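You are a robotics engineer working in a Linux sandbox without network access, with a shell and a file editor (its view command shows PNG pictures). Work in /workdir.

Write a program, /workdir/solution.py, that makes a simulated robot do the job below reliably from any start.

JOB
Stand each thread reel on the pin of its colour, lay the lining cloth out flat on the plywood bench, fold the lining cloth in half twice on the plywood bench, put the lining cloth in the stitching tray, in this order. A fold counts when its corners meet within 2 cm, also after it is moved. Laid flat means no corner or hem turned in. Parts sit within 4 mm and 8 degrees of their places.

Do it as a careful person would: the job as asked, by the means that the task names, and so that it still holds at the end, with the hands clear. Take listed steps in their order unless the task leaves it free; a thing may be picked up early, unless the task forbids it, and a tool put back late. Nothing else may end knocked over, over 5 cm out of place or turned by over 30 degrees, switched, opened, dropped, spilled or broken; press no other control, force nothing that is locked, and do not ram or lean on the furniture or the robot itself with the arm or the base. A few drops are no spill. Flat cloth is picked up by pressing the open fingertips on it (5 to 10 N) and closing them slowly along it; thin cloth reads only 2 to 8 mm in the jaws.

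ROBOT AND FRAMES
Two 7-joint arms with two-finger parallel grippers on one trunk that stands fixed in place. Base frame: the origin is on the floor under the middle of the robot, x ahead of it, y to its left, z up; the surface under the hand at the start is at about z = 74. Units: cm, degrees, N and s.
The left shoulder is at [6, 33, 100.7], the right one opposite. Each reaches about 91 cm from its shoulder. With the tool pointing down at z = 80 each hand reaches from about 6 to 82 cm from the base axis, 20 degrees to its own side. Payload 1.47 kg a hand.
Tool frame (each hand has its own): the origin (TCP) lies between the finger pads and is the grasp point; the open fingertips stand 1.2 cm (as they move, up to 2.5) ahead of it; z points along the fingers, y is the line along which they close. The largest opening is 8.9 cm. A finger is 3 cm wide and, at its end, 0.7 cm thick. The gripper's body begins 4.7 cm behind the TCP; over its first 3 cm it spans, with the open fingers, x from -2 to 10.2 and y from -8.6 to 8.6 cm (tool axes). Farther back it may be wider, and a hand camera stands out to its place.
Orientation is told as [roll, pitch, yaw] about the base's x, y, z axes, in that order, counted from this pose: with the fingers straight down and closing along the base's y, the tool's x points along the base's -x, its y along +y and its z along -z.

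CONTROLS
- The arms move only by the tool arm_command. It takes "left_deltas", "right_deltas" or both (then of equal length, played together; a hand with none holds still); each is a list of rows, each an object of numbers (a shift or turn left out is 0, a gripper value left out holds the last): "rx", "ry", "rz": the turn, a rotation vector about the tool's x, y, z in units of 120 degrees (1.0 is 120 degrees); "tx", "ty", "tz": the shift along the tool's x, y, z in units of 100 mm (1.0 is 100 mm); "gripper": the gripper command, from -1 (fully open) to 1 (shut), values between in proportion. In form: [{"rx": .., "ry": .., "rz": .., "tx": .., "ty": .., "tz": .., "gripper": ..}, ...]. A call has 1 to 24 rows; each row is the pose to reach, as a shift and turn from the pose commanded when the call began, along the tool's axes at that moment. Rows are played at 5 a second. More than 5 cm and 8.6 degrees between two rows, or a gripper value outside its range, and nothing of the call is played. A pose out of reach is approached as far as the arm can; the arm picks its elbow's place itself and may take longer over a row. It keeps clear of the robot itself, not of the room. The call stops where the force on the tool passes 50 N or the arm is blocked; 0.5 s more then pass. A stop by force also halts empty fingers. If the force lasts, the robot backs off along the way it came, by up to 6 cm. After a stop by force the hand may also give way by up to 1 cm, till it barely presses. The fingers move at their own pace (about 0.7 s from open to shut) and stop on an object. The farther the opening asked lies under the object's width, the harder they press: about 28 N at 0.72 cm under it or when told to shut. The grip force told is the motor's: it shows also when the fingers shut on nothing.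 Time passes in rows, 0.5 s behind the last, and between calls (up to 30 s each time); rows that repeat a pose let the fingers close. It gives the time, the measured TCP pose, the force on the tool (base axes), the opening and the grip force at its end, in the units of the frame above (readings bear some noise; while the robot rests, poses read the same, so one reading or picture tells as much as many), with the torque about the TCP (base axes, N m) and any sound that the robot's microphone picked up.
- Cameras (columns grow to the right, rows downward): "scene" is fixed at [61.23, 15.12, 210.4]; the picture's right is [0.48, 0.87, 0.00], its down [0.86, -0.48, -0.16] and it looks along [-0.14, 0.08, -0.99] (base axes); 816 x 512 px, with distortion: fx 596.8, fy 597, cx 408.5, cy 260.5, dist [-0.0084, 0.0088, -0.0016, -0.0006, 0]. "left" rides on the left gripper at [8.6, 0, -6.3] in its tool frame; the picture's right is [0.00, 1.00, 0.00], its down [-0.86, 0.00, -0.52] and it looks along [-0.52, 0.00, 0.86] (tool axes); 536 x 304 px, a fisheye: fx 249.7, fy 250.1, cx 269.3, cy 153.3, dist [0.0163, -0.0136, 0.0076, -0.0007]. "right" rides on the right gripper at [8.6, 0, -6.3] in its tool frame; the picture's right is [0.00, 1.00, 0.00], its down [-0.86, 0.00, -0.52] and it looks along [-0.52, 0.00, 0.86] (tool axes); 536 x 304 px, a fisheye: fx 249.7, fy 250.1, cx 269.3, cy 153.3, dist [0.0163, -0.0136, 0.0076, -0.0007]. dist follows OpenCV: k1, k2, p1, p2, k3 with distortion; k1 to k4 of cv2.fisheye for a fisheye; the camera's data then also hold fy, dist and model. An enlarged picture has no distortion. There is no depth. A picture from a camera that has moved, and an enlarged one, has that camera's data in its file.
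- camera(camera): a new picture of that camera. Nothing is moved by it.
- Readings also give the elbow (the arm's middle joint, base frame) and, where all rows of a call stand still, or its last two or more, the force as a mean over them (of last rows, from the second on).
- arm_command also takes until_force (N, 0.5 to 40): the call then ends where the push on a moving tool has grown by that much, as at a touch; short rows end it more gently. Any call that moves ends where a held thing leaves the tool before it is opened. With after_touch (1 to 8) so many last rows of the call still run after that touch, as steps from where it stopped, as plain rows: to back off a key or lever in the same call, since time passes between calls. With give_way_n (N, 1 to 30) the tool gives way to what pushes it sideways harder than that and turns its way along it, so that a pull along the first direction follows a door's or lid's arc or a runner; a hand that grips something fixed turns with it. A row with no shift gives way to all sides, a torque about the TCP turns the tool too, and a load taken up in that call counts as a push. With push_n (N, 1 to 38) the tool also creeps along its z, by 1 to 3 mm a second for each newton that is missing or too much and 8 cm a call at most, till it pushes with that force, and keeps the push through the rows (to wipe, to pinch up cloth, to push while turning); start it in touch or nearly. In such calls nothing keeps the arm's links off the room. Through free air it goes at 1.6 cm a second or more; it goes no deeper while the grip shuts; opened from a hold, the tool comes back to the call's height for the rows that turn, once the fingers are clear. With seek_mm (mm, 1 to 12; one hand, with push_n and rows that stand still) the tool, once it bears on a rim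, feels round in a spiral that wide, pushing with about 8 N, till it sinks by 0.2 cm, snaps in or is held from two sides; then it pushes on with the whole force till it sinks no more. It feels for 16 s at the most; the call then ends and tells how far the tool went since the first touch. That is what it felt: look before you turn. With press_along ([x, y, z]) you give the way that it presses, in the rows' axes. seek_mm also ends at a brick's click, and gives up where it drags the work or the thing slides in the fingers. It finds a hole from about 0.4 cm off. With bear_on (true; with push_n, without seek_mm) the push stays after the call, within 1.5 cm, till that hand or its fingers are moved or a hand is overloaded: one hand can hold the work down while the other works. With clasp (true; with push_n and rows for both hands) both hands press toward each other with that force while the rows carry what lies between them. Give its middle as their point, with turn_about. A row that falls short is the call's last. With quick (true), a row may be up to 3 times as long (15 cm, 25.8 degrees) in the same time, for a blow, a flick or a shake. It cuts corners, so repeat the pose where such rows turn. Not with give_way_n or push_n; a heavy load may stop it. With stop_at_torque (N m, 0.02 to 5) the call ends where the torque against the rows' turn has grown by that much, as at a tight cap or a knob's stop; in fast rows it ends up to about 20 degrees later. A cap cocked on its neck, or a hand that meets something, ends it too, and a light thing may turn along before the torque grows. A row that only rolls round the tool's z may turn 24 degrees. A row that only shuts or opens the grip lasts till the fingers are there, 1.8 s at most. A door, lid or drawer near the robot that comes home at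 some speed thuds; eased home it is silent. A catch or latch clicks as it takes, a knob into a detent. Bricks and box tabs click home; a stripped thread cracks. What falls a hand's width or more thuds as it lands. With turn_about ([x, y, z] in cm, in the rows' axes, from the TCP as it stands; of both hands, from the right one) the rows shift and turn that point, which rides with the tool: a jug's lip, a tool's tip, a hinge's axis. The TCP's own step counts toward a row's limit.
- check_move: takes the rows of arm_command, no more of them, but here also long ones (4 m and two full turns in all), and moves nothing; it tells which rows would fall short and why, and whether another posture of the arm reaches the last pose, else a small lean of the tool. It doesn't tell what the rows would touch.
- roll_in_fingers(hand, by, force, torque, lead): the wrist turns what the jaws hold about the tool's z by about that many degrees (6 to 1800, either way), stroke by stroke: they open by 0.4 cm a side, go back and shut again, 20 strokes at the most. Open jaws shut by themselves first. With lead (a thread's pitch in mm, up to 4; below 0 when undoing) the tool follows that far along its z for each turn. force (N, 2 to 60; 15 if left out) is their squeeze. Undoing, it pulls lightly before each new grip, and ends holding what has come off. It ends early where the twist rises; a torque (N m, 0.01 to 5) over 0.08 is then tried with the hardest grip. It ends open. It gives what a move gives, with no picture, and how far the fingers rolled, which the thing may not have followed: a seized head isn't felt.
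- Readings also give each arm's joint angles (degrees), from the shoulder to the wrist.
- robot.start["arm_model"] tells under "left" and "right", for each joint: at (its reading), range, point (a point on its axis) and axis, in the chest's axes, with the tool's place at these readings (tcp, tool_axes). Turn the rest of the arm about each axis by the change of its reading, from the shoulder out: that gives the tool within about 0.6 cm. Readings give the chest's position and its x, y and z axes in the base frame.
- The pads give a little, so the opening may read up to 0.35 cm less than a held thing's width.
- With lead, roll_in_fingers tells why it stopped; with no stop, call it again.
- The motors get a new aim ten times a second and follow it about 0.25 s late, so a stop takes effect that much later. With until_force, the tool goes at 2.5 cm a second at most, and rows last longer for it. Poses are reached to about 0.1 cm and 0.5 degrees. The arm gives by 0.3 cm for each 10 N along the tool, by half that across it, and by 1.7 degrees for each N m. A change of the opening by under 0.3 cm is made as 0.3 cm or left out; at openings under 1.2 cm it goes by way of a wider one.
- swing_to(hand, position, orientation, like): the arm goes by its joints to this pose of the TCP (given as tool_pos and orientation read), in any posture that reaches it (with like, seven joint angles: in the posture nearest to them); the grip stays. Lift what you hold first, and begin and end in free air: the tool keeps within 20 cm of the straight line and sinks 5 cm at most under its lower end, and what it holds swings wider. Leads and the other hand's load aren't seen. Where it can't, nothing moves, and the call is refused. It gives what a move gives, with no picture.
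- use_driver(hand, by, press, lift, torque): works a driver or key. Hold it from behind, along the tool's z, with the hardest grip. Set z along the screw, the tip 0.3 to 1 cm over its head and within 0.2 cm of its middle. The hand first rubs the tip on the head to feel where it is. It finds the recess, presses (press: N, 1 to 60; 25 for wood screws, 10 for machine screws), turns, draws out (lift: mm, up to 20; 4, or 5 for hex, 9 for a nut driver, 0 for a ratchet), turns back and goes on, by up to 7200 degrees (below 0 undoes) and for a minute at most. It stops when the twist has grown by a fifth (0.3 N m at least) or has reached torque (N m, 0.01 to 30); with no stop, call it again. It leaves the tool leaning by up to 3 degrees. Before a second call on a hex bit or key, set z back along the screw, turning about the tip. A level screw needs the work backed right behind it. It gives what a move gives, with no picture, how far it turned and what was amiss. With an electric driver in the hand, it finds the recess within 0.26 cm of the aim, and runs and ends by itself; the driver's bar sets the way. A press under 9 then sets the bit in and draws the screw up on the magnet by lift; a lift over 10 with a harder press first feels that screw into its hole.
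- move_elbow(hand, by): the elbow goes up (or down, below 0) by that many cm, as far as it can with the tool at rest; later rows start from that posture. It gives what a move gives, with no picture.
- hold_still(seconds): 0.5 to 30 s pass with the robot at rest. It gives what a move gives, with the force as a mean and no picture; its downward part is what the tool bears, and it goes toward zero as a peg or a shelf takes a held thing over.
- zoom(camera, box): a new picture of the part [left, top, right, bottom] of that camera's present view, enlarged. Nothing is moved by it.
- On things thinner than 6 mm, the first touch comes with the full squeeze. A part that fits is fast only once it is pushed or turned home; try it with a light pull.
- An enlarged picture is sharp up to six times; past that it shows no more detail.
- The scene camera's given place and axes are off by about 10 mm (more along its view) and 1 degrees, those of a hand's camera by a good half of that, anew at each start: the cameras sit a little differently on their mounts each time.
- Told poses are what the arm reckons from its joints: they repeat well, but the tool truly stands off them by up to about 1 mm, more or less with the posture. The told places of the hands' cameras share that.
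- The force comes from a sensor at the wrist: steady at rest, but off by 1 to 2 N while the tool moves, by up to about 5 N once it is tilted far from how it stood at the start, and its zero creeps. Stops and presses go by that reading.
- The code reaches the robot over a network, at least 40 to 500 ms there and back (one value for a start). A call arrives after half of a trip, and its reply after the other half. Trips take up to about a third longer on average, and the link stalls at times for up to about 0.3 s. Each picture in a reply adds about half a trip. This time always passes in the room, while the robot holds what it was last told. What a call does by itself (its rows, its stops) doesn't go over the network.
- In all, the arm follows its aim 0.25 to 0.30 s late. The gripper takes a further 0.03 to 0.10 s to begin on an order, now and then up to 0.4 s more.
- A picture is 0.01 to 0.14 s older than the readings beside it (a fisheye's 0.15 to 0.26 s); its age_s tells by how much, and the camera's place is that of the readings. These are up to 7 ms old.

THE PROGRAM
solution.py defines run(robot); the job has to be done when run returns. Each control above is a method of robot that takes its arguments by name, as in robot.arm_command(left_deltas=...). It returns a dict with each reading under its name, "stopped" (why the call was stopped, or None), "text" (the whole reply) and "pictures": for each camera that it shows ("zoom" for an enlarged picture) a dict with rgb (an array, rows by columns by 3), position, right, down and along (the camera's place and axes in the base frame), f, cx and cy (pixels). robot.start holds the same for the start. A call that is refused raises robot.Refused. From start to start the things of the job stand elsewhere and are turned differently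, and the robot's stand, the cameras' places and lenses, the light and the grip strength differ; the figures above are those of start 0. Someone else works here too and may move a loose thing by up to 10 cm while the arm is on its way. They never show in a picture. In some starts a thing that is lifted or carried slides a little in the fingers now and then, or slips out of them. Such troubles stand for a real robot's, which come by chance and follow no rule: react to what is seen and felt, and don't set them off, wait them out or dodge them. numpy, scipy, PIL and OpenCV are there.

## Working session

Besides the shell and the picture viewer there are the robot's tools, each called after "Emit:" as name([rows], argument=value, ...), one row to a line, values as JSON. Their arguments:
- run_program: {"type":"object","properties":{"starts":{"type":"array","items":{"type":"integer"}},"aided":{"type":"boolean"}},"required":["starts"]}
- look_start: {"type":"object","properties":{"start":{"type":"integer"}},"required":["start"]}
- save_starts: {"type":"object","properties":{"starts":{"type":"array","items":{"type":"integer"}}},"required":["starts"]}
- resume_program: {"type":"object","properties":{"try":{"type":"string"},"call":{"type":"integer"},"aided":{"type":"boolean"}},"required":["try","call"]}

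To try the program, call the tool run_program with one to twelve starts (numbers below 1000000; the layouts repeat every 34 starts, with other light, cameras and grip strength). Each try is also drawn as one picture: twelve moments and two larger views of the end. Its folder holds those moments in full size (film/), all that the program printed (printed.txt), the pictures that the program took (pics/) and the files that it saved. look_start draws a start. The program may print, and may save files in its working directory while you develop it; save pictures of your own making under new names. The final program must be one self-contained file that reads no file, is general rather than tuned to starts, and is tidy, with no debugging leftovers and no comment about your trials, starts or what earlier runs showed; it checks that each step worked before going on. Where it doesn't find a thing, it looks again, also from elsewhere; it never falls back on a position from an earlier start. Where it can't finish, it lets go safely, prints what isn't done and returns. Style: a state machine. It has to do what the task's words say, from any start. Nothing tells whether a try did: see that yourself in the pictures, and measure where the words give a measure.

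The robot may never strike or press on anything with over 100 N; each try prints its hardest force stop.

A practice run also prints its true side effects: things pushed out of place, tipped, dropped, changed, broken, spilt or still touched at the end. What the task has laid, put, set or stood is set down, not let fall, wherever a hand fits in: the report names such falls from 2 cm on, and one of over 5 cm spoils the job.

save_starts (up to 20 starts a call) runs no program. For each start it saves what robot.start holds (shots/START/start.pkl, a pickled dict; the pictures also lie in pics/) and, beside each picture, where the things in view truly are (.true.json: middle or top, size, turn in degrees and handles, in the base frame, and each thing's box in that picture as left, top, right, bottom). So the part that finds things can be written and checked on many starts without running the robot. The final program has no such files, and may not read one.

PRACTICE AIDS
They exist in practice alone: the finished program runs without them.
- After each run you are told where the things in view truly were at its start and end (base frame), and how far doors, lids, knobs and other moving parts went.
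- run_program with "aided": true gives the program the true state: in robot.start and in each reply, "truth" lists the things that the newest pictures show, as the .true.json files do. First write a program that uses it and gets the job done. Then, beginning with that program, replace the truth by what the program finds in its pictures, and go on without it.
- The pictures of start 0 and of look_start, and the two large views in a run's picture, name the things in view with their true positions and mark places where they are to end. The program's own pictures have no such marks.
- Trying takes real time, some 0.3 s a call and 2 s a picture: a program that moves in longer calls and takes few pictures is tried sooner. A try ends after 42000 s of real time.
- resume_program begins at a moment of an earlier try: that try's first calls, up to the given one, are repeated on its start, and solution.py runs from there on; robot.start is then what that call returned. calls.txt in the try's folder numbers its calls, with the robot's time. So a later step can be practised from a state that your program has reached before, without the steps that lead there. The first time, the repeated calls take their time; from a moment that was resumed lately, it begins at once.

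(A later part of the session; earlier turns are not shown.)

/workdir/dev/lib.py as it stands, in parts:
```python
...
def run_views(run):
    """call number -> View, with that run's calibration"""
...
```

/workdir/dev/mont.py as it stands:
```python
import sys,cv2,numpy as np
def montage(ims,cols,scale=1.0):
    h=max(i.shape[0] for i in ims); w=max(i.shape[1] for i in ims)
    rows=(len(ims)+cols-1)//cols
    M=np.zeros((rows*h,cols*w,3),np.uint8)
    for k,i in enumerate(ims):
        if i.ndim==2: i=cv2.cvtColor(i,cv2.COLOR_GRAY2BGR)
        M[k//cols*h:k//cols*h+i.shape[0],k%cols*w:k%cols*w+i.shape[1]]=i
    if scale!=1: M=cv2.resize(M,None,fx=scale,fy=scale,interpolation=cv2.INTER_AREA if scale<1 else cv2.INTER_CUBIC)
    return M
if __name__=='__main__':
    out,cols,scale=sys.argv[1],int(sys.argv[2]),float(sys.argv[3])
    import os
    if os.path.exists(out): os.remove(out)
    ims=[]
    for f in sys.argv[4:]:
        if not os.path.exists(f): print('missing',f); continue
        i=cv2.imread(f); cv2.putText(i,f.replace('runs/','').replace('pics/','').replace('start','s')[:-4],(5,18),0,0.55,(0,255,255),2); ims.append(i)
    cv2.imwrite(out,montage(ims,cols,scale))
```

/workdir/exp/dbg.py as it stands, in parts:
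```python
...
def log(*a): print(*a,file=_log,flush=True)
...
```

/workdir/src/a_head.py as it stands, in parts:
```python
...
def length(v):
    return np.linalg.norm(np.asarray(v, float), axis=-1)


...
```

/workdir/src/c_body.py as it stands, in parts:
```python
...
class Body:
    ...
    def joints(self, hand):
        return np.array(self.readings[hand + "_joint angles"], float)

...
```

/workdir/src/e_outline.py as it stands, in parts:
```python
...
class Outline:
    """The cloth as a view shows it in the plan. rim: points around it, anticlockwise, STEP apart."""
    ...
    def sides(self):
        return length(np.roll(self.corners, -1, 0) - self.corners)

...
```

```bash
cd /workdir/dev && cat lib.py looks.py pics.py seq.py tr.py | cut -c1-220; python seq.py 008 | cut -c1-250 | head -60
```

```text
import glob,sys,os,time,re
from common import *
from mont import montage
for _f in sorted(glob.glob('/workdir/src/*.py')): exec(compile(open(_f).read(),_f,'exec'))
np.set_printoptions(precision=2,suppress=True,linewidth=170)
def calls(run): return {j['n']:j for j in map(json.loads,open(f'/workdir/runs/{run}/joints.jsonl'))}
def run_views(run):
    """call number -> View, with that run's calibration"""
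    D=f'/workdir/runs/{run}'; J=calls(run); cal=json.load(open(D+'/calib.json')) if os.path.exists(D+'/calib.json') else None
    cams={c:Camera(c,loadpic(f'{D}/pics/000_{c}.png')) for c in('scene','left','right')}
    if cal:
        for c in cams: cams[c].error=np.array((cal['cams'][c][0]+[0])[:7])
    fs=sorted((f for f in glob.glob(D+'/pics/*.png') if not os.path.basename(f).startswith('000')),key=lambda f:int(os.path.basename(f).split('_')[0]))
    ns=[n for n,j in J.items() if j['control'] in('camera','zoom')][:len(fs)]
    class L(dict):
        def __missing__(s,n):
            v=View(cams[n],loadpic(f'{D}/pics/000_{n}.png')) if isinstance(n,str) else View(cams[J[n]['args']['camera']],loadpic(fs[ns.index(n)])); s[n]=v
            prev=[j for k,j in J.items() if not isinstance(n,str) and k<n and 'left_width' in j]
            if prev:
                for h in HANDS:
                    c,r=Arm(h,[0,0,100.7]).balls(np.array([prev[-1][h+'_joint angles']]),prev[-1][h+'_width']); v.balls+=list(zip(c[0],r))
            return v
    V=L(); V.ns=ns; V.J=J; V.cams=cams; V.cal=cal; return V
"""montage of the outline pictures: looks.py NNN starts... [min=area]"""
from lib import *
from PIL import Image
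args=[a for a in sys.argv[2:] if '=' not in a]; kw=dict(a.split('=') for a in sys.argv[2:] if '=' in a)
S=int(kw.get('size',330)); C=int(kw.get('cols',6)); ims=[]
for d in sorted(glob.glob(f'/workdir/runs/{sys.argv[1]}_start*'),key=lambda d:int(d.split('start')[-1])):
    run=os.path.basename(d); st=run.split('start')[-1]
    if args and st not in args: continue
    V=None
    for l in open(d+'/log.txt'):
        m=re.match(r'  LOOK #(\d+) area (\d+).*uneven ([\d.]+) folds (\w+)',l)
        if not m: continue
        if 'f' in kw and m.group(4)[0] not in kw['f'] and int(m.group(2))<int(kw.get('min',9999)): continue
        V=V or run_views(run); n=max(k for k in V.ns if k<=int(m.group(1)) and V.J[k]['control']=='zoom'); v=V[n]
        g=Grid((15,-70),(105,70),.5); P=g.points(74.2); P=P[largest_patch(cloth_share(v.tones_at(P))>.5)][:,:2]
        c=(P.min(0)+P.max(0))/2; h=(P.max(0)-P.min(0)).max()/2+3
        g=Grid(c-h,c+h,2*h/S); px=np.nan_to_num(v.pixels(g.points(74.2)),nan=-5).astype(np.float32)
        im=cv2.remap(v.rgb,px,None,cv2.INTER_LINEAR)[:S,:S].copy()
        for t in V.J[n].get('truth',[]):
            if t['name']=='lining cloth':
                for p in t['own_corners']: cv2.circle(im,tuple(((np.array(p[:2])-g.low)/g.cell).astype(int)[::-1].tolist()),3,(0,255,255),1)
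        im=np.ascontiguousarray(im[::-1,::-1]); cv2.putText(im,f'{st}#{n} f{m.group(4)[0]} u{m.group(3)}',(3,14),0,.5,(0,0,255),1); ims.append(im)
ims=ims[int(kw.get('skip',0)):][:int(kw.get('n',30))]
while len(ims)%C: ims.append(ims[0]*0)
Image.fromarray(np.vstack([np.hstack(ims[i:i+C]) for i in range(0,len(ims),C)])).save('/workdir/tmp/a.png'); print(len(ims))
"""pics.py run:n,n,n run:n ... [cols=4] [crop=l,t,r,b] [scale=1]"""
from lib import *
from PIL import Image
kw=dict(a.split('=') for a in sys.argv[1:] if '=' in a); C=int(kw.get('cols',4)); ims=[]
for a in sys.argv[1:]:
    if '=' in a: continue
    run,ns=a.split(':'); V=run_views(run.replace('_','_start'))
    for n in ns.split(','):
      for n in ([k for k in V.ns if int(n.split('-')[0])<=k<=int(n.split('-')[1])] if '-' in n else [int(n)]):
        im=cv2.resize(V[n].rgb,(536,304))
        if 'crop' in kw: l,t,r,b=map(int,kw['crop'].split(',')); im=im[t:b,l:r]
        s=float(kw.get('scale',1)); im=cv2.resize(im,None,fx=s,fy=s,interpolation=cv2.INTER_CUBIC); cv2.putText(im,f'{run}#{n}',(3,14),0,.5,(0,255,255),1); ims.append(im)
while len(ims)%C: ims.append(ims[0]*0)
Image.fromarray(np.vstack([np.hstack(ims[i:i+C]) for i in range(0,len(ims),C)])).save('/workdir/tmp/a.png'); print(len(ims))
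import sys,re,glob
for d in sorted(glob.glob(f'/workdir/runs/{sys.argv[1]}_start*'),key=lambda d:int(d.split('start')[-1])):
    if len(sys.argv)>2 and d.split('start')[-1] not in sys.argv[2:]: continue
    o=[];n='0';t=''
    for l in open(d+'/log.txt'):
        m=re.match(r'  #(\d+)(?: \[([\d.]+)s real (\d+))?',l)
        if m:
            n=m.group(1)
            if m.group(2): t=f'{float(m.group(2)):.0f}s/{m.group(3)}'
        if l.startswith('STATE'):
            w=l.split(); s=w[1]
            if s in('choose_reel','plan_reel','look_at_cloth','lay_cloth'): continue
            if s=='take_reel': o.append(f'| {w[2][:3]}:{w[3][0]}{w[4]}#{n}')
            elif s=='begin_cloth': o.append(f'\n   CLOTH#{n}[{t}]')
            else: o.append(s.replace('_reel','').replace('_cloth',''))
        elif l.startswith('SETBACK'): o.append(f'!#{n}({l[8:].strip()[-34:]})')
        elif l.startswith(('CRASH','WATCHDOG')): o.append(l.strip()[:10])
        elif l.startswith('  LOOK'):
            m=re.search(r'area (\d+).*uneven ([\d.]+) folds (\w+).*?(?:\(([\d.]+),|None$)',l); o.append(f'<#{n} a{m.group(1)} u{m.group(2)} f{m.group(3)[0]} o{m.group(4)}>')
    print(d.split('/')[-1],' '.join(o)[:2600],f'[{t}]\n')
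import json,glob,sys,numpy as np
np.set_printoptions(precision=1,suppress=True,linewidth=200)
rows=[]
for f in sorted(glob.glob(f'/workdir/runs/{sys.argv[1]}_*/trials.jsonl')):
    for r in map(json.loads,open(f)):
        if 'w' not in r: continue
        for k in(0,1):
            rows.append(dict(r['P'],run=f.split('/')[-2][9:],n=r['n'],k=k,z0=r['before'][k][2]-74.1,w=r['w'][k],held=r['held'][k],err=r.get('err',[None]*2)[k],L=r.get('lean',[0,0])[k],w2=r.get('w2',[0,0])[k]))
print(len(rows))
for d in sorted({r['depth'] for r in rows}):
    R=[r for r in rows if r['depth']==d]; ok=[r for r in R if r['w']>.05]
    print('depth',d,'n',len(R),'held',len(ok),'lost later',sum(1 for r in ok if r['err'] and r['w2']<.05),'w',np.percentile([r['w'] for r in ok],[0,25,50,75,100]).round(2).tolist(),'corner z-tips',np.percentile([r['held'
G=[r for r in rows if r['err'] and r['w2']>.05]
def st(R):
    E=np.array([r['err'] for r in R]).reshape(-1,3)
    if len(E)<2: return '-'
    return f"n{len(E):3d} fwd {np.percentile(E[:,0],[5,25,50,75,95])} lat {np.percentile(E[:,1],[5,50,95])} z {np.percentile(E[:,2],[25,50,75])}"
for key in sorted(rows[0]):
    if key in('depth','inset','stroke','z','slack','open','anchor'):
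        for v in sorted({r[key] for r in G}): print(key,v,st([r for r in G if r[key]==v]))
for lo,hi in((-40,-5),(-5,8),(8,26),(26,60)): print('lean',lo,hi,st([r for r in G if lo<r['L']<=hi]))
for s in(0,1):
  for z in(.35,.8):
    for d in((1.8,2.4),(3,4)): print('stroke',s,'z',z,d,st([r for r in G if r['stroke']==s and r['z']==z and r['depth'] in d]))
008_start1 survey | pin:l0#19 set_down | pin:r0#29 pin !#36(anded pose is now the measured one) recover find right !#55(line, as far along as the tool got) recover find right !#73(line, as far along as the tool got) recover find right !#91(line, as f
   CLOTH#173[304s/963] <#176 a385 u10.2 fN o0.26> lift !#181(anded pose is now the measured one) recover <#189 a423 u6.9 fN o0.28> lift <#203 a1487 u1.9 fN o0.93> lift <#218 a1574 u1.2 f0 o0.99> fold <#238 a791 u1.2 f1 o0.49> fold <#259 a412 u1.3 f2 

008_start2 survey | pin:r30#20 pin | bla:l42#34 set_down | bla:r30#47 pin | whi:r15#59 !#64(anded pose is now the measured one) recover find right !#83(line, as far along as the tool got) recover find right set_down find !#116( found no way there; no
   CLOTH#438[778s/2266] <#441 a379 u6.8 fN o0.25> lift <#455 a1080 u1.1 fN o0.67> lift <#469 a1589 u1.0 f0 o0.98> fold <#489 a768 u2.9 fN o0.49> lift WATCHDOG [928s/3317]

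008_start3 survey | yel:l0#19 pin find | blu:r0#36 pin | whi:l0#49 pin | bla:l0#61 !#66(e black reel is not in the fingers) recover find !#80(no clear way for the left arm) recover find | bla:l0#109 pin | pin:l0#122 pin find checks find checks 
   CLOTH#149[304s/1042] <#152 a464 u9.8 fN o0.3> lift <#166 a1549 u1.9 fN o0.96> lift <#180 a1594 u1.2 f0 o0.98> fold <#200 a821 u0.5 f1 o0.51> fold <#220 a423 u1.0 f2 o0.26> carry <#232 a476 u6.4 fN o0.31> lift <#244 a465 u9.0 fN o0.3> lift <#260 a1

008_start6 survey | pin:l0#19 set_down | pin:r0#29 !#34(k reel is no longer where it stood) recover find | pin:r0#42 !#47(k reel is no longer where it stood) recover find | bla:r0#55 pin find | whi:r15#70 pin !#78(anded pose is now the measured one) 
   CLOTH#427[789s/2382] <#430 a461 u6.1 fN o0.3> lift <#444 a824 u5.8 fN o0.52> lift <#458 a1535 u1.2 fN o0.95> lift WATCHDOG [908s/3326]

008_start7 survey | pin:l30#19 pin | bla:r15#30 pin find !#62(no clear way for the left arm) recover find !#89(no clear way for the left arm) recover find !#116(no clear way for the left arm) recover find !#143(no clear way for the left arm) recover 

008_start10 survey | yel:r42#19 pin | blu:l0#34 set_down | blu:r15#45 pin | whi:r30#58 pin | bla:r15#70 pin | pin:l15#83 pin checks find !#139( found no way there; nothing moved) recover find !#180( found no way there; nothing moved) recover find !#2
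   CLOTH#432[750s/2137] <#435 a428 u8.7 fN o0.28> lift <#449 a1555 u1.8 fN o0.95> lift <#464 a1580 u1.3 f0 o0.97> fold <#484 a796 u1.1 f1 o0.49> fold WATCHDOG [927s/3301]

008_start12 survey | pin:l0#19 !#24(anded pose is now the measured one) recover find | pin:l0#31 !#36(anded pose is now the measured one) recover find | pin:l0#45 set_down | bla:l0#55 set_down | bla:r30#65 pin | whi:r15#80 !#83(e reel is no longer wh
   CLOTH#257[481s/1427] <#260 a430 u7.4 fN o0.28> lift <#274 a953 u5.9 fN o0.6> lift <#288 a1556 u1.2 f0 o0.96> fold <#308 a736 u1.4 f1 o0.47> fold <#328 a354 u0.8 f2 o0.23> carry lift <#343 a1099 u6.2 fN o0.68> lift WATCHDOG [739s/3326]

008_start13 survey | pin:l15#19 pin | bla:r15#30 pin | whi:r30#44 | whi:r30#48 pin | blu:l0#59 set_down | blu:r15#70 pin | yel:l0#82 set_down | yel:r15#93 pin checks find !#154(no clear way for the left arm) recover find !#201(no clear way for the le
   CLOTH#400[697s/2002] <#403 a430 u8.1 fN o0.28> lift <#417 a1579 u0.9 f0 o0.96> fold !#427(anded pose is now the measured one) recover <#436 a1570 u1.2 f0 o0.97> fold <#458 a786 u0.6 f1 o0.5> fold !#465(anded pose is now the measured one) recover <

008_start16 survey | yel:l0#21 pin | blu:l0#32 pin | whi:l0#45 pin | bla:l15#56 pin | pin:l15#67 pin find find checks find find | bla:r30#235 !#240(k reel is no longer where it stood) recover find !#242(no clear way for the right arm) recover find !#
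   CLOTH#264[455s/1526] <#267 a399 u7.8 fN o0.26> lift <#281 a1564 u3.1 fN o0.95> lift <#296 a1620 u1.3 fN o1.0> lift <#311 a1624 u1.3 f0 o0.99> fold <#331 a794 u0.5 f1 o0.5> fold lift <#346 a546 u7.4 fN o0.35> lift <#360 a554 u7.5 fN o0.35> lift WAT

008_start20 survey | pin:r30#19 !#25(anded pose is now the measured one) recover find | pin:r30#34 pin !#42(anded pose is now the measured one) recover find right shift find right set_down find | bla:r15#92 pin | whi:l0#103 set_down | whi:r0#114 pin 
   CLOTH#289[617s/1803] <#292 a429 u9.0 fN o0.28> lift <#306 a1520 u3.3 fN o0.94> lift <#320 a1611 u1.4 fN o0.98> lift <#334 a1615 u1.4 fN o0.99> lift <#349 a1606 u1.2 f0 o0.99> fold <#369 a804 u0.7 f1 o0.5> fold WATCHDOG [874s/3306]

008_start22 survey | yel:r30#19 pin | blu:l0#32 set_down | blu:r15#43 pin | whi:l15#55 !#59(e reel is no longer where it stood) recover find | whi:l15#68 set_down | whi:r0#80 pin | bla:r0#92 pin | pin:l30#103 pin checks 
   CLOTH#122[251s/863] <#125 a342 u8.4 fN o0.23> lift <#139 a1325 u3.4 fN o0.81> lift <#157 a1473 u1.9 fN o0.91> lift <#172 a1467 u1.6 fN o0.91> lift <#188 a1531 u1.1 fN o0.94> lift <#203 a1570 u0.5 fN o0.97> lift <#217 a1505 u1.0 fN o0.93> lift !#22

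008_start33 survey | pin:l42#21 pin | bla:l0#32 set_down !#39(anded pose is now the measured one) recover find right !#56(anded pose is now the measured one) recover find right shift find right set_down find | bla:r15#111 | whi:r15#116 pin | blu:r42#
```

```bash
cd /workdir && python - <<'E'
import json
for l in open('runs/010_start1/joints.jsonl'):
    d=json.loads(l)
    c=[t for t in d.get('truth',[]) if t['name']=='lining cloth']
    if c: last=c[0]; ld=d
print(last)
print([ (t['name'],list(t.keys())) for t in ld['truth']])
print(ld['text'])
E
ls runs/010_start1 runs/010_start1/film; cat runs/010_start1/printed.txt | head
```

```text
{'name': 'lining cloth', 'centre': [52.4, 15.3, 75.3], 'corners': [[71.4, 35.5, 74.1], [39.7, 35.2, 79.3], [39.1, -5.4, 81.8], [69.5, -4.7, 74.6]], 'top_z': 82.2, 'own_corners': [[39.6, -5.6, 80.1], [68.3, -5.5, 75.3], [71.4, 35.5, 74.1], [39.9, 33.3, 81.5]], 'lies_open': 0.84}
[('stitching tray', ['name', 'centre', 'size', 'yaw', 'tilt', 'foot_top_z']), ('thread reel', ['name', 'centre', 'size', 'yaw', 'tilt', 'foot_top_z']), ('thread reel', ['name', 'centre', 'size', 'yaw', 'tilt', 'foot_top_z']), ('thread reel', ['name', 'centre', 'size', 'yaw', 'tilt', 'foot_top_z']), ('thread reel', ['name', 'centre', 'size', 'yaw', 'tilt', 'foot_top_z']), ('thread reel', ['name', 'centre', 'size', 'yaw', 'tilt', 'foot_top_z']), ('lining cloth', ['name', 'centre', 'corners', 'top_z', 'own_corners', 'lies_open']), ('plywood bench', ['name', 'top', 'size', 'yaw']), ('stitching tray', ['name', 'top', 'size', 'yaw']), ('reel board', ['name', 'centre', 'size', 'yaw', 'tilt', 'foot_top_z'])]
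time_s: 528.9
left_tool_pos: [40.06, 32.34, 82.49]
left_orientation: [-7.3, -0.1, -90.2]
left_ft_force: [-0.2, 0.2, 0.1]
left_wrist_torque: [-0.03, -0.07, 0.0]
left_width: 0.22
left_finger_force: 27.6
left_joint angles: [-39.5, -6.6, 40.8, 147.4, 6.3, 45.1, 85.9]
left_elbow: [8.59, 30.7, 130.31]
right_tool_pos: [38.86, -3.32, 82.57]
right_orientation: [18.3, 1.9, -89.9]
right_ft_force: [0.3, 0.2, 0.0]
right_wrist_torque: [-0.04, 0.01, -0.03]
right_width: 0.18
right_finger_force: 27.9
right_joint angles: [51.6, 2.7, -8.2, 144.8, -31.7, 20.8, -17.8]
right_elbow: [10.71, -28.29, 129.7]
left joints allow a turn about the tool's z of: [260.0, -90.0]
right joints allow a turn about the tool's z of: [190.0, -150.0]
chest position: [0.01, -0.0, 100.69]
chest axes: [[1.0, 0.0, 0.0], [0.0, 1.0, 0.0], [0.0, 0.0, 1.0]]
runs/010_start1:
calib.json
calls.txt
film
film.png
joints.jsonl
log.txt
pics
printed.txt
solution.py
trials.jsonl

runs/010_start1/film:
00_0s.png
01_26s.png
02_57s.png
03_85s.png
04_113s.png
05_159s.png
06_179s.png
07_250s.png
08_312s.png
09_388s.png
10_499s.png
11_529s.png
WATCHDOG
```

```bash
cd /workdir/dev && python looks.py 008 f=12 size=380 cols=4 n=12
```

```text
12
```

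View /workdir/tmp/a.png

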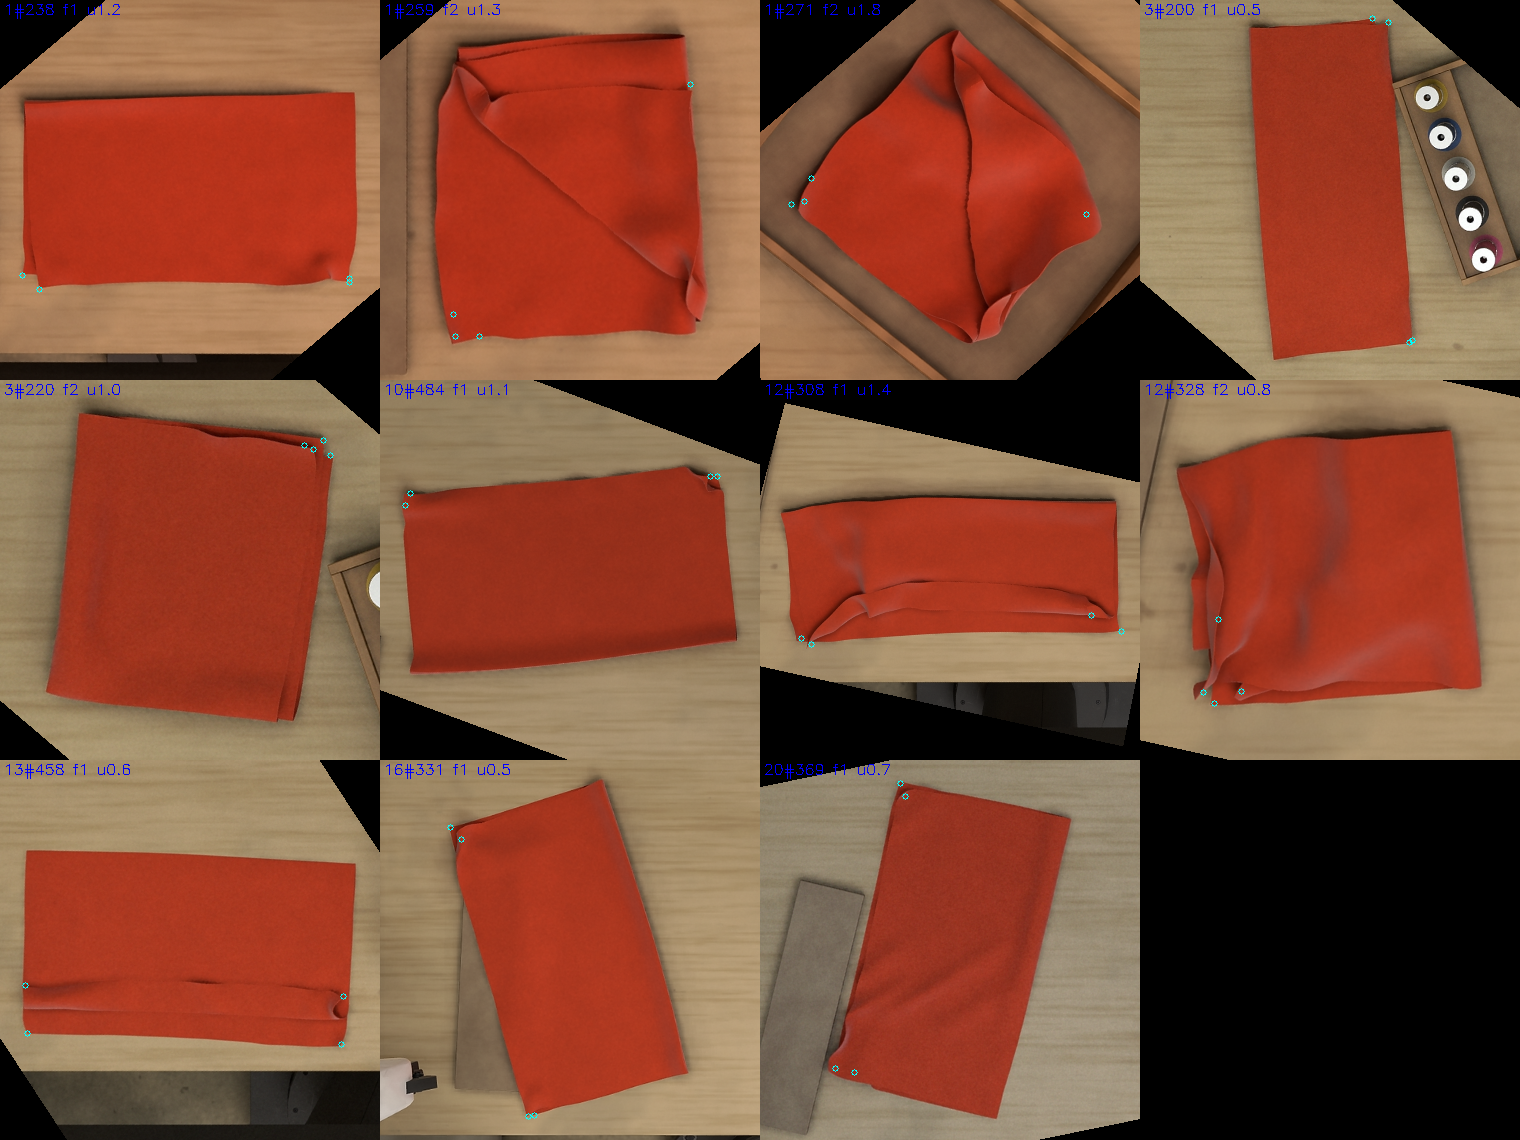

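```bash
cd /workdir/dev && cat > acc.py <<'E'
from lib import *
for d in sorted(glob.glob('/workdir/runs/008_start*')+glob.glob('/workdir/runs/010_start*')):
    run=os.path.basename(d); V=None
    for l in open(d+'/log.txt'):
        m=re.match(r'  LOOK #(\d+) area (\d+).*uneven ([\d.]+) folds (\w+)',l)
        if not m or int(m.group(2))<1540 or float(m.group(3))>1.6: continue
        V=V or run_views(run); n=max(k for k in V.ns if k<=int(m.group(1)) and V.J[k]['control']=='zoom'); v=V[n]
        T=[t for t in V.J[n].get('truth',[]) if t['name']=='lining cloth'][0]; C=np.array(T['own_corners'])
        o=Outline(v,C.min(0)-5,C.max(0)+5); K=o.corners
        j=[length(C[:,:2]-k).argmin() for k in K]
        print(run[2:],n,'sides',o.sides.round(1),' '.join(f'({e[0]:+.1f},{e[1]:+.1f},z{z-74.1:.1f})' for e,z in zip(K-C[j,:2],C[j,2])),T['lies_open'],T['top_z'])
E
python acc.py | cut -c1-200 | head -50
```

```text
8_start1 218 sides [36.8 42.9 36.6 42.4] (-0.7,+0.3,z1.8) (-0.1,-0.2,z1.0) (+0.4,-0.2,z1.9) (+0.2,+0.9,z2.0) 0.99 76.1
8_start10 464 sides [36.6 42.9 37.3 42.3] (-0.3,+1.7,z0.5) (-0.8,-1.7,z1.0) (+0.5,-0.6,z0.0) (+0.3,+0.4,z1.2) 0.97 75.9
8_start12 288 sides [41.8 36.8 42.6 36.7] (-0.9,+1.3,z2.2) (+0.2,+0.2,z0.9) (+0.8,-0.9,z1.2) (+0.1,+0.4,z0.0) 0.96 76.9
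8_start13 417 sides [36.7 42.9 36.4 42.9] (-0.1,+0.5,z0.0) (-0.4,-0.7,z1.0) (-0.4,+0.0,z0.2) (+0.0,-0.1,z0.4) 0.96 75.3
8_start13 436 sides [36.8 42.4 36.9 42.5] (-0.1,+0.3,z0.0) (-0.5,-0.7,z1.1) (+0.5,-0.4,z0.6) (+0.1,-0.2,z0.0) 0.97 75.2
8_start16 296 sides [43.4 37.1 43.1 37.5] (-0.2,-0.2,z1.3) (+0.5,-0.3,z1.8) (+1.1,+1.4,z1.3) (-0.3,+0.3,z1.6) 1.0 75.9
8_start16 311 sides [43.1 37.1 43.7 37.3] (+0.2,+0.1,z0.1) (+0.3,-0.2,z1.0) (+1.2,-1.0,z1.3) (+0.3,+0.1,z0.0) 0.99 75.6
8_start2 469 sides [42.8 37.4 42.  37.2] (-0.2,+0.2,z2.0) (+0.2,+0.1,z0.0) (+0.7,-1.1,z1.9) (+0.2,+0.0,z0.0) 0.98 76.1
8_start20 320 sides [37.6 43.1 36.7 43.2] (+0.1,+0.6,z0.0) (-1.1,-0.4,z1.8) (+1.3,-0.3,z1.5) (+1.3,+1.0,z1.8) 0.98 76.4
8_start20 334 sides [43.2 37.2 43.  37.3] (-0.0,-0.1,z1.1) (+1.0,-0.3,z1.4) (+1.4,+0.8,z1.7) (-0.2,+0.2,z1.0) 0.99 76.3
8_start20 349 sides [37.1 43.4 36.9 43.1] (-0.5,-0.5,z0.0) (+0.6,-1.0,z0.0) (+0.3,+0.2,z0.6) (-0.3,+2.3,z0.0) 0.99 75.5
8_start22 203 sides [37.2 41.4 37.2 42.6] (+0.6,+1.4,z0.0) (-0.2,+0.3,z0.2) (-0.5,-0.1,z0.0) (+0.3,-0.2,z0.0) 0.97 75.9
8_start3 180 sides [37.2 42.6 36.9 43. ] (-0.2,+0.3,z0.0) (+0.7,-0.4,z0.0) (-0.3,-0.2,z0.1) (+0.1,-0.2,z0.1) 0.98 75.6
0_start10 56 sides [37.  43.1 36.5 43.1] (-0.2,+0.5,z0.1) (-0.6,-0.8,z0.7) (-0.6,-0.5,z0.1) (+0.1,+0.1,z0.1) 0.98 75.2
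0_start10 81 sides [37.4 40.5 37.4 43.3] (-0.4,+0.5,z0.1) (-0.7,-0.4,z0.8) (+0.3,-0.7,z0.0) (+0.8,+1.0,z1.0) 0.97 75.7
0_start10 106 sides [37.3 39.2 37.6 43. ] (-0.4,+0.4,z0.1) (-0.7,-0.4,z0.8) (-0.2,-0.9,z0.0) (+0.4,+0.9,z0.7) 0.94 75.8
0_start16 132 sides [43.3 37.2 43.5 36.2] (+0.8,+1.3,z0.0) (+0.3,-0.8,z0.2) (+0.3,-0.4,z0.5) (+0.4,+0.4,z0.0) 0.98 75.8
0_start16 138 sides [43.3 37.2 43.5 36.2] (+0.8,+1.3,z0.0) (+0.3,-0.8,z0.2) (+0.3,-0.4,z0.5) (+0.4,+0.4,z0.0) 0.98 75.8
0_start16 154 sides [43.4 36.8 42.4 35.5] (+0.0,+0.7,z0.0) (+0.3,-0.8,z0.1) (+1.2,-1.3,z1.2) (+0.5,-0.3,z0.2) 0.95 76.6
0_start16 160 sides [43.4 36.8 42.4 35.5] (+0.0,+0.7,z0.0) (+0.3,-0.9,z0.1) (+1.2,-1.3,z1.2) (+0.5,-0.3,z0.2) 0.95 76.6
0_start16 175 sides [43.6 36.9 41.8 35.1] (-0.0,+0.7,z0.0) (+0.2,-0.8,z0.0) (+1.6,-1.5,z1.1) (+1.1,-0.9,z0.0) 0.94 77.2
0_start16 181 sides [43.6 36.9 41.8 35.1] (-0.0,+0.7,z0.0) (+0.2,-0.8,z0.0) (+1.6,-1.5,z1.1) (+1.1,-0.9,z0.0) 0.94 77.2
0_start16 187 sides [43.6 36.9 41.8 35.1] (-0.0,+0.7,z0.0) (+0.2,-0.8,z0.0) (+1.6,-1.5,z1.1) (+1.1,-0.9,z0.0) 0.94 77.2
0_start16 193 sides [43.6 36.9 41.8 35.1] (-0.0,+0.7,z0.0) (+0.2,-0.8,z0.0) (+1.6,-1.5,z1.1) (+1.1,-0.9,z0.0) 0.94 77.2
0_start16 199 sides [43.6 36.9 41.8 35.1] (-0.0,+0.7,z0.0) (+0.2,-0.8,z0.0) (+1.6,-1.5,z1.1) (+1.1,-0.9,z0.0) 0.94 77.2
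0_start16 205 sides [43.6 36.9 41.8 35.1] (-0.0,+0.7,z0.0) (+0.2,-0.8,z0.0) (+1.6,-1.4,z1.1) (+1.1,-0.9,z0.0) 0.94 77.2
0_start16 211 sides [43.6 36.9 41.8 35.1] (-0.0,+0.7,z0.0) (+0.2,-0.8,z0.0) (+1.6,-1.4,z1.1) (+1.1,-0.9,z0.0) 0.94 77.2
0_start16 217 sides [43.6 36.9 41.8 35.1] (-0.0,+0.7,z0.0) (+0.2,-0.8,z0.0) (+1.6,-1.5,z1.1) (+1.1,-0.9,z0.0) 0.94 77.2
0_start16 223 sides [43.6 36.9 41.8 35.1] (-0.0,+0.7,z0.0) (+0.2,-0.8,z0.0) (+1.6,-1.5,z1.1) (+1.1,-0.9,z0.0) 0.94 77.2
0_start16 239 sides [43.4 36.9 42.  35.2] (+0.0,+0.5,z0.0) (+0.2,-0.8,z0.0) (+1.7,-1.5,z1.1) (+1.2,-0.8,z0.0) 0.94 76.4
0_start16 245 sides [43.5 36.9 41.9 35.2] (+0.0,+0.5,z0.0) (+0.2,-0.8,z0.0) (+1.7,-1.5,z1.1) (+1.2,-0.8,z0.0) 0.94 76.4
0_start16 251 sides [43.4 36.9 42.  35.2] (+0.0,+0.5,z0.0) (+0.2,-0.8,z0.0) (+1.7,-1.5,z1.1) (+1.2,-0.7,z0.0) 0.94 76.4
0_start16 257 sides [43.5 36.9 42.  35.2] (+0.0,+0.5,z0.0) (+0.2,-0.8,z0.0) (+1.7,-1.5,z1.1) (+1.2,-0.8,z0.0) 0.94 76.4
0_start16 263 sides [43.5 36.9 42.  35.2] (+0.0,+0.5,z0.0) (+0.2,-0.8,z0.0) (+1.7,-1.5,z1.1) (+1.2,-0.8,z0.0) 0.94 76.4
0_start16 269 sides [43.5 36.9 42.  35.2] (+0.0,+0.5,z0.0) (+0.2,-0.8,z0.0) (+1.7,-1.5,z1.1) (+1.2,-0.8,z0.0) 0.94 76.4
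0_start16 275 sides [43.5 36.9 42.  35.2] (+0.0,+0.5,z0.0) (+0.2,-0.8,z0.0) (+1.7,-1.5,z1.1) (+1.2,-0.7,z0.0) 0.94 76.4
0_start16 281 sides [43.5 36.9 41.9 35.2] (+0.0,+0.6,z0.0) (+0.2,-0.8,z0.0) (+1.7,-1.5,z1.1) (+1.2,-0.9,z0.0) 0.94 76.4
0_start16 287 sides [43.5 36.9 42.  35.2] (+0.0,+0.5,z0.0) (+0.2,-0.8,z0.0) (+1.7,-1.5,z1.1) (+1.2,-0.7,z0.0) 0.94 76.4
0_start16 293 sides [43.5 36.9 42.  35.2] (+0.0,+0.5,z0.0) (+0.2,-0.8,z0.0) (+1.7,-1.5,z1.1) (+1.2,-0.8,z0.0) 0.94 76.4
0_start16 299 sides [43.5 36.9 41.9 35.2] (+0.0,+0.6,z0.0) (+0.2,-0.8,z0.0) (+1.7,-1.5,z1.1) (+1.2,-0.9,z0.0) 0.94 76.4
0_start16 305 sides [43.5 36.9 42.  35.2] (+0.0,+0.5,z0.0) (+0.2,-0.8,z0.0) (+1.7,-1.5,z1.1) (+1.2,-0.8,z0.0) 0.94 76.4
0_start16 311 sides [43.5 36.9 42.  35.2] (+0.0,+0.5,z0.0) (+0.2,-0.8,z0.0) (+1.7,-1.5,z1.1) (+1.2,-0.8,z0.0) 0.94 76.4
0_start16 317 sides [43.5 36.9 41.9 35.2] (+0.0,+0.6,z0.0) (+0.2,-0.8,z0.0) (+1.7,-1.5,z1.1) (+1.2,-0.9,z0.0) 0.94 76.4
0_start16 323 sides [43.5 36.9 42.  35.2] (+0.0,+0.5,z0.0) (+0.2,-0.8,z0.0) (+1.7,-1.5,z1.1) (+1.2,-0.8,z0.0) 0.94 76.4
0_start16 329 sides [43.5 36.9 41.9 35.2] (+0.0,+0.6,z0.0) (+0.2,-0.8,z0.0) (+1.7,-1.5,z1.1) (+1.2,-0.9,z0.0) 0.94 76.4
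0_start16 335 sides [43.5 36.9 42.  35.2] (+0.0,+0.5,z0.0) (+0.2,-0.8,z0.0) (+1.7,-1.5,z1.1) (+1.2,-0.8,z0.0) 0.94 76.4
0_start16 341 sides [43.5 36.9 42.  35.2] (+0.0,+0.5,z0.0) (+0.2,-0.8,z0.0) (+1.7,-1.5,z1.1) (+1.2,-0.8,z0.0) 0.94 76.4
0_start17 89 sides [36.5 43.1 37.6 43. ] (+0.2,+1.0,z0.0) (+0.0,-0.2,z0.0) (+0.0,+0.1,z0.0) (-0.0,+0.3,z0.0) 0.99 75.5
0_start17 139 sides [36.5 43.3 37.8 40.7] (+0.1,+0.4,z0.0) (-0.1,-0.0,z0.0) (+0.2,+0.0,z0.1) (+0.1,+0.2,z0.0) 0.97 75.8
0_start20 155 sides [36.9 42.7 37.2 42.9] (+0.3,+0.6,z0.3) (+0.7,+0.1,z0.0) (+0.1,+0.3,z0.2) (+0.2,+0.3,z0.0) 0.98 75.7
```

```bash
cd /workdir/dev && python looks.py 008 f=0 min=1560 size=380 cols=4 n=12
```

```text
12
```

View /workdir/tmp/a.png

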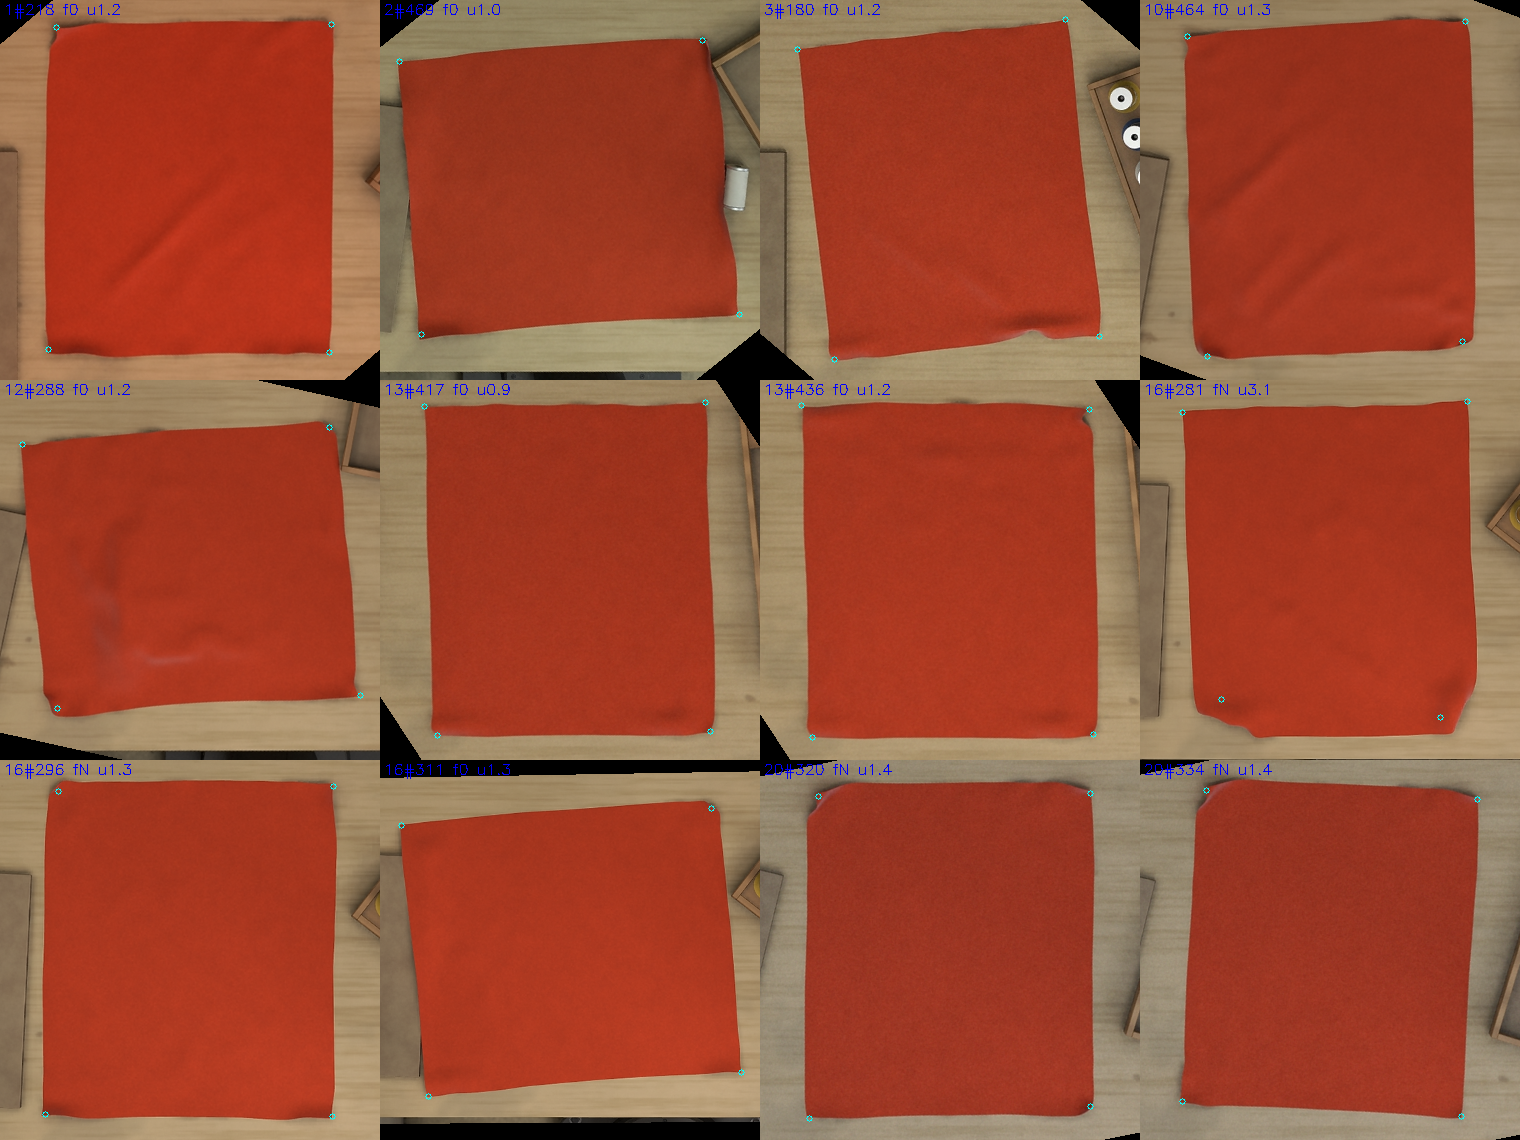

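```bash
cd /workdir/dev && python tr.py 010 | tail -9 | cut -c1-200; grep -h -A1 "PINCH\|STATE la" ../runs/008_start20/log.txt | head -0; sed -n '/LOOK #306/,/LOOK #334/p' ../runs/008_start20/log.txt | cut -c1-230 | grep -v "swing\|camera\|zoom" | head -50
```

```text
lean 26 60 n 20 fwd [-6.  -3.1 -0.5  0.8  1.6] lat [0.  0.5 2.6] z [0.2 0.7 1.1]
stroke 0 z 0.35 (1.8, 2.4) n  6 fwd [-3.8 -2.3  0.5  1.6  3.3] lat [0.1 0.6 2.6] z [0.1 0.5 0.8]
stroke 0 z 0.35 (3, 4) n 16 fwd [-6.3 -5.  -2.2 -0.7  0.9] lat [-0.1  0.2  1.8] z [0.6 0.8 1.2]
stroke 0 z 0.8 (1.8, 2.4) n 10 fwd [-5.6 -4.4 -0.7  0.8  3.4] lat [-0.5  0.4  3.2] z [0.2 0.7 1.5]
stroke 0 z 0.8 (3, 4) n 10 fwd [-7.3 -6.1 -3.6 -2.4 -0.3] lat [-0.6  0.2  2.1] z [0.1 0.7 1.3]
stroke 1 z 0.35 (1.8, 2.4) n 16 fwd [-1.6 -1.1 -0.5  0.6  1.5] lat [-0.1  0.4  1.4] z [0.  0.4 1.1]
stroke 1 z 0.35 (3, 4) n 26 fwd [-5.  -2.1  0.5  2.2  3.5] lat [-0.6  0.7  2.3] z [0.2 0.7 1.4]
stroke 1 z 0.8 (1.8, 2.4) n 14 fwd [-1.4 -0.2  0.6  1.   2.1] lat [-0.2  0.5  1.7] z [0.  0.4 1.2]
stroke 1 z 0.8 (3, 4) n 20 fwd [-6.2 -3.1 -1.3  0.6  2.2] lat [-0.7  0.6  2.6] z [0.2 0.9 1.4]
  LOOK #306 area 1520 sides [42.62 37.35 42.19 34.79] uneven 3.3 folds None way None stuck 0 (0.94, [[69.9, 25.0, 74.6], [68.4, -11.4, 74.2], [29.7, -5.1, 74.2], [31.0, 23.0, 74.1]])
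STATE lift_cloth
  #309 [676.8s real 2123 cpu 46] arm_c  L [68.9  22.95 83.13] h92 l[-0.  0.] w5.51 F[ 0.2 -0.7  0.1] R [66.98 -9.33 83.19] h-90 l[-0. -0.] w5.49 F[-0.6  0.4 -0.3]
      C 69.9,25.0,74.6 68.4,-11.4,74.2 29.7,-5.1,74.2 31.0,23.0,74.1 0.94 75.9
  #310 [679.0s real 2130 cpu 46] arm_c  L [68.94 22.91 76.34] h92 l[0. 0.] w5.51 F[-0.2 -0.9  2.2] R [67.02 -9.31 76.36] h-90 l[-0.  0.] w5.49 F[0.5 0.4 2.1]
      C 69.9,25.0,74.6 68.4,-11.4,74.2 29.7,-5.1,74.2 31.0,23.0,74.1 0.94 75.9
  #311 [683.5s real 2165 cpu 46] arm_c  L [66.12 22.88 78.3 ] h92 l[0. 0.] w0.21 F[ 0.3 -1.1  0. ] R [64.18 -9.28 78.28] h-90 l[-0. -0.] w0.21 F[-0.2  0.3 -0.2]
      C 66.0,24.9,76.1 64.2,-11.4,75.8 30.1,-5.2,74.2 31.0,23.0,74.1 0.89 77.6
  PINCH right corner [ 68.23 -11.33] in 180 layers 1 depth 4.0 skew 0.0 h-90 lean [-0. -0.] -> w 0.21
  PINCH left corner [70.08 24.98] in -178 layers 1 depth 4.0 skew 0.0 h92 lean [-0.  0.] -> w 0.21
  #312 [687.6s real 2208 cpu 46] arm_c  L [ 53.89  25.05 124.41] h90 l[ 6. -1.] w0.21 F[-0.3 -0.9  0. ] R [ 53.15  -5.34 124.73] h-90 l[16.  9.] w0.21 F[-0.6  0.  -0.1]
      C 54.1,27.0,122.2 53.9,-7.0,122.1 55.5,-7.2,84.5 55.2,26.0,82.9 0.11 124.1
  #313 [689.9s real 2240 cpu 46] arm_c {'until_force': 2.5} L [ 53.84  26.83 124.46] h90 l[ 6. -1.] w0.21 F[ 0.1 -2.2 -0.1] R [ 53.23  -7.08 124.61] h-90 l[16.  9.] w0.21 F[-0.2  1.3  0. ]
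        stopped in row 6 (right hand): the force on the tool changed by as much as was asked; the commanded pose now lies on the row's line, as far along as the tool got
      C 54.0,28.8,122.2 54.0,-8.8,122.0 56.0,-6.5,84.3 54.9,26.2,83.0 0.06 124.0
STATE lay_cloth
  #314 [696.2s real 2315 cpu 47] arm_c  L [40.51 26.52 82.51] h90 l[-7. -0.] w0.21 F[ 0.  -0.7 -0.2] R [40.12 -6.45 82.5 ] h-90 l[5. 1.] w0.21 F[-0.2  0.3 -0.2]
      C 40.1,28.5,80.3 40.3,-8.5,79.9 73.9,-8.9,75.6 75.5,26.3,75.2 0.84 81.9
  #315 [698.1s real 2338 cpu 47] arm_c  L [32.5  26.52 77.65] h90 l[-12.   0.] w0.21 F[ 0.1 -0.8  0.3] R [32.07 -6.46 77.59] h-90 l[-0.  0.] w0.21 F[-0.2  0.4 -0.2]
      C 32.0,28.6,75.5 32.1,-8.5,75.1 70.7,-8.1,75.6 70.3,27.4,75.9 0.92 77.1
  #316 [701.4s real 2366 cpu 47] arm_c  L [29.66 26.35 91.01] h90 l[-12.  -0.] w4.45 F[-0.2 -0.9  0.4] R [29.1  -6.34 90.99] h-90 l[ 0. -0.] w4.47 F[-0.3  0.3 -0.2]
      C 28.3,28.6,74.1 29.9,-8.0,75.9 70.7,-8.1,75.6 70.3,27.4,75.9 0.98 76.4
STATE look_at_cloth
  LOOK #320 area 1611 sides [37.57 43.11 36.8  43.22] uneven 1.4 folds None way None stuck 0 (0.98, [[28.3, 28.6, 74.1], [29.9, -8.0, 75.9], [70.7, -8.1, 75.6], [70.3, 27.4, 75.9]])
STATE lift_cloth
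  #323 [721.9s real 2412 cpu 48] arm_c  L [29.84 26.13 83.47] h89 l[ 0. 14.] w5.43 F[ 0.4 -1.   0.1] R [30.59 -5.86 83.17] h-86 l[ 0. -0.] w5.49 F[-0.1  0.3 -0.1]
      C 28.3,28.6,74.1 29.9,-8.0,75.9 70.7,-8.1,75.6 70.3,27.4,75.9 0.98 76.4
  #324 [724.1s real 2419 cpu 48] arm_c  L [29.87 26.13 76.53] h90 l[ 0. 14.] w5.49 F[-0.1 -1.2  2.3] R [30.68 -5.85 76.32] h-86 l[ 0. -0.] w5.49 F[-0.7  0.   2.8]
      C 28.3,28.6,74.1 29.9,-8.0,75.9 70.7,-8.1,75.6 70.3,27.4,75.9 0.98 76.4
  #325 [729.2s real 2456 cpu 48] arm_c  L [32.51 26.04 78.64] h89 l[-0. 14.] w0.16 F[ 0.  -1.   0.1] R [33.31 -5.68 78.33] h-86 l[-0.  0.] w0.21 F[-0.2  0.7  0. ]
      C 32.5,28.6,76.8 33.4,-6.9,75.8 70.5,-8.2,75.6 70.0,27.4,75.9 0.91 77.2
  PINCH right corner [29.48 -7.93] in 4 layers 1 depth 4.0 skew 0.0 h-86 lean [ 0. -0.] -> w 0.21
  PINCH left corner [28.61 28.69] in -1 layers 1 depth 4.0 skew 0.0 h89 lean [ 0. 14.] -> w 0.16
  #326 [733.7s real 2492 cpu 48] arm_c  L [ 53.71  24.94 124.55] h90 l[ 6. -1.] w0.16 F[ 0.1 -0.6 -0.2] R [ 53.21  -5.18 124.74] h-90 l[16.  9.] w0.21 F[-0.3  0.1 -0.1]
      C 53.9,26.9,122.1 53.9,-6.1,122.2 55.6,-10.5,83.7 52.7,23.9,80.7 0.11 123.6
  #327 [735.9s real 2512 cpu 48] arm_c {'until_force': 2.5} L [ 53.68  26.68 124.54] h90 l[ 6. -1.] w0.16 F[ 0.1 -2.6  0.2] R [ 53.14  -6.83 124.75] h-90 l[16.  9.] w0.21 F[-0.3  1.4  0. ]
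        stopped in row 6 (left hand): the force on the tool changed by as much as was asked; the commanded pose now lies on the row's line, as far along as the tool got
      C 53.8,28.7,122.1 53.9,-7.7,122.2 55.9,-10.4,83.7 54.3,24.2,80.6 0.07 123.6
STATE lay_cloth
  #328 [742.1s real 2585 cpu 49] arm_c  L [40.56 26.23 82.56] h90 l[-7. -0.] w0.16 F[-0.3 -0.9 -0.3] R [40.2  -6.27 82.4 ] h-90 l[5. 1.] w0.21 F[-0.1  0.2  0.1]
      C 40.2,28.3,80.3 40.4,-7.5,79.8 76.0,-11.0,75.6 78.6,24.4,75.7 0.9 81.2
  #329 [743.9s real 2613 cpu 49] arm_c  L [32.55 26.24 77.62] h90 l[-12.   0.] w0.16 F[ 0.5 -1.2  0.4] R [32.19 -6.2  77.64] h-90 l[0. 0.] w0.21 F[0.9 0.9 3.3]
      C 32.0,28.3,75.4 32.2,-7.4,75.0 70.9,-10.8,75.5 72.1,25.2,75.7 0.94 76.5
  #330 [747.4s real 2643 cpu 49] arm_c  L [29.66 26.16 91.04] h90 l[-12.   0.] w4.55 F[ 0.2 -1.   0. ] R [29.2  -6.13 90.85] h-90 l[-0. -0.] w4.47 F[-0.2  0.1  0.1]
      C 30.6,28.3,75.1 28.6,-8.7,75.2 70.7,-10.9,75.5 72.0,25.0,75.8 0.99 76.3
STATE look_at_cloth
  LOOK #334 area 1615 sides [43.25 37.16 43.03 37.34] uneven 1.4 folds None way None stuck 1 (0.99, [[30.6, 28.3, 75.1], [28.6, -8.7, 75.2], [70.7, -10.9, 75.5], [72.0, 25.1, 75.8]])
```

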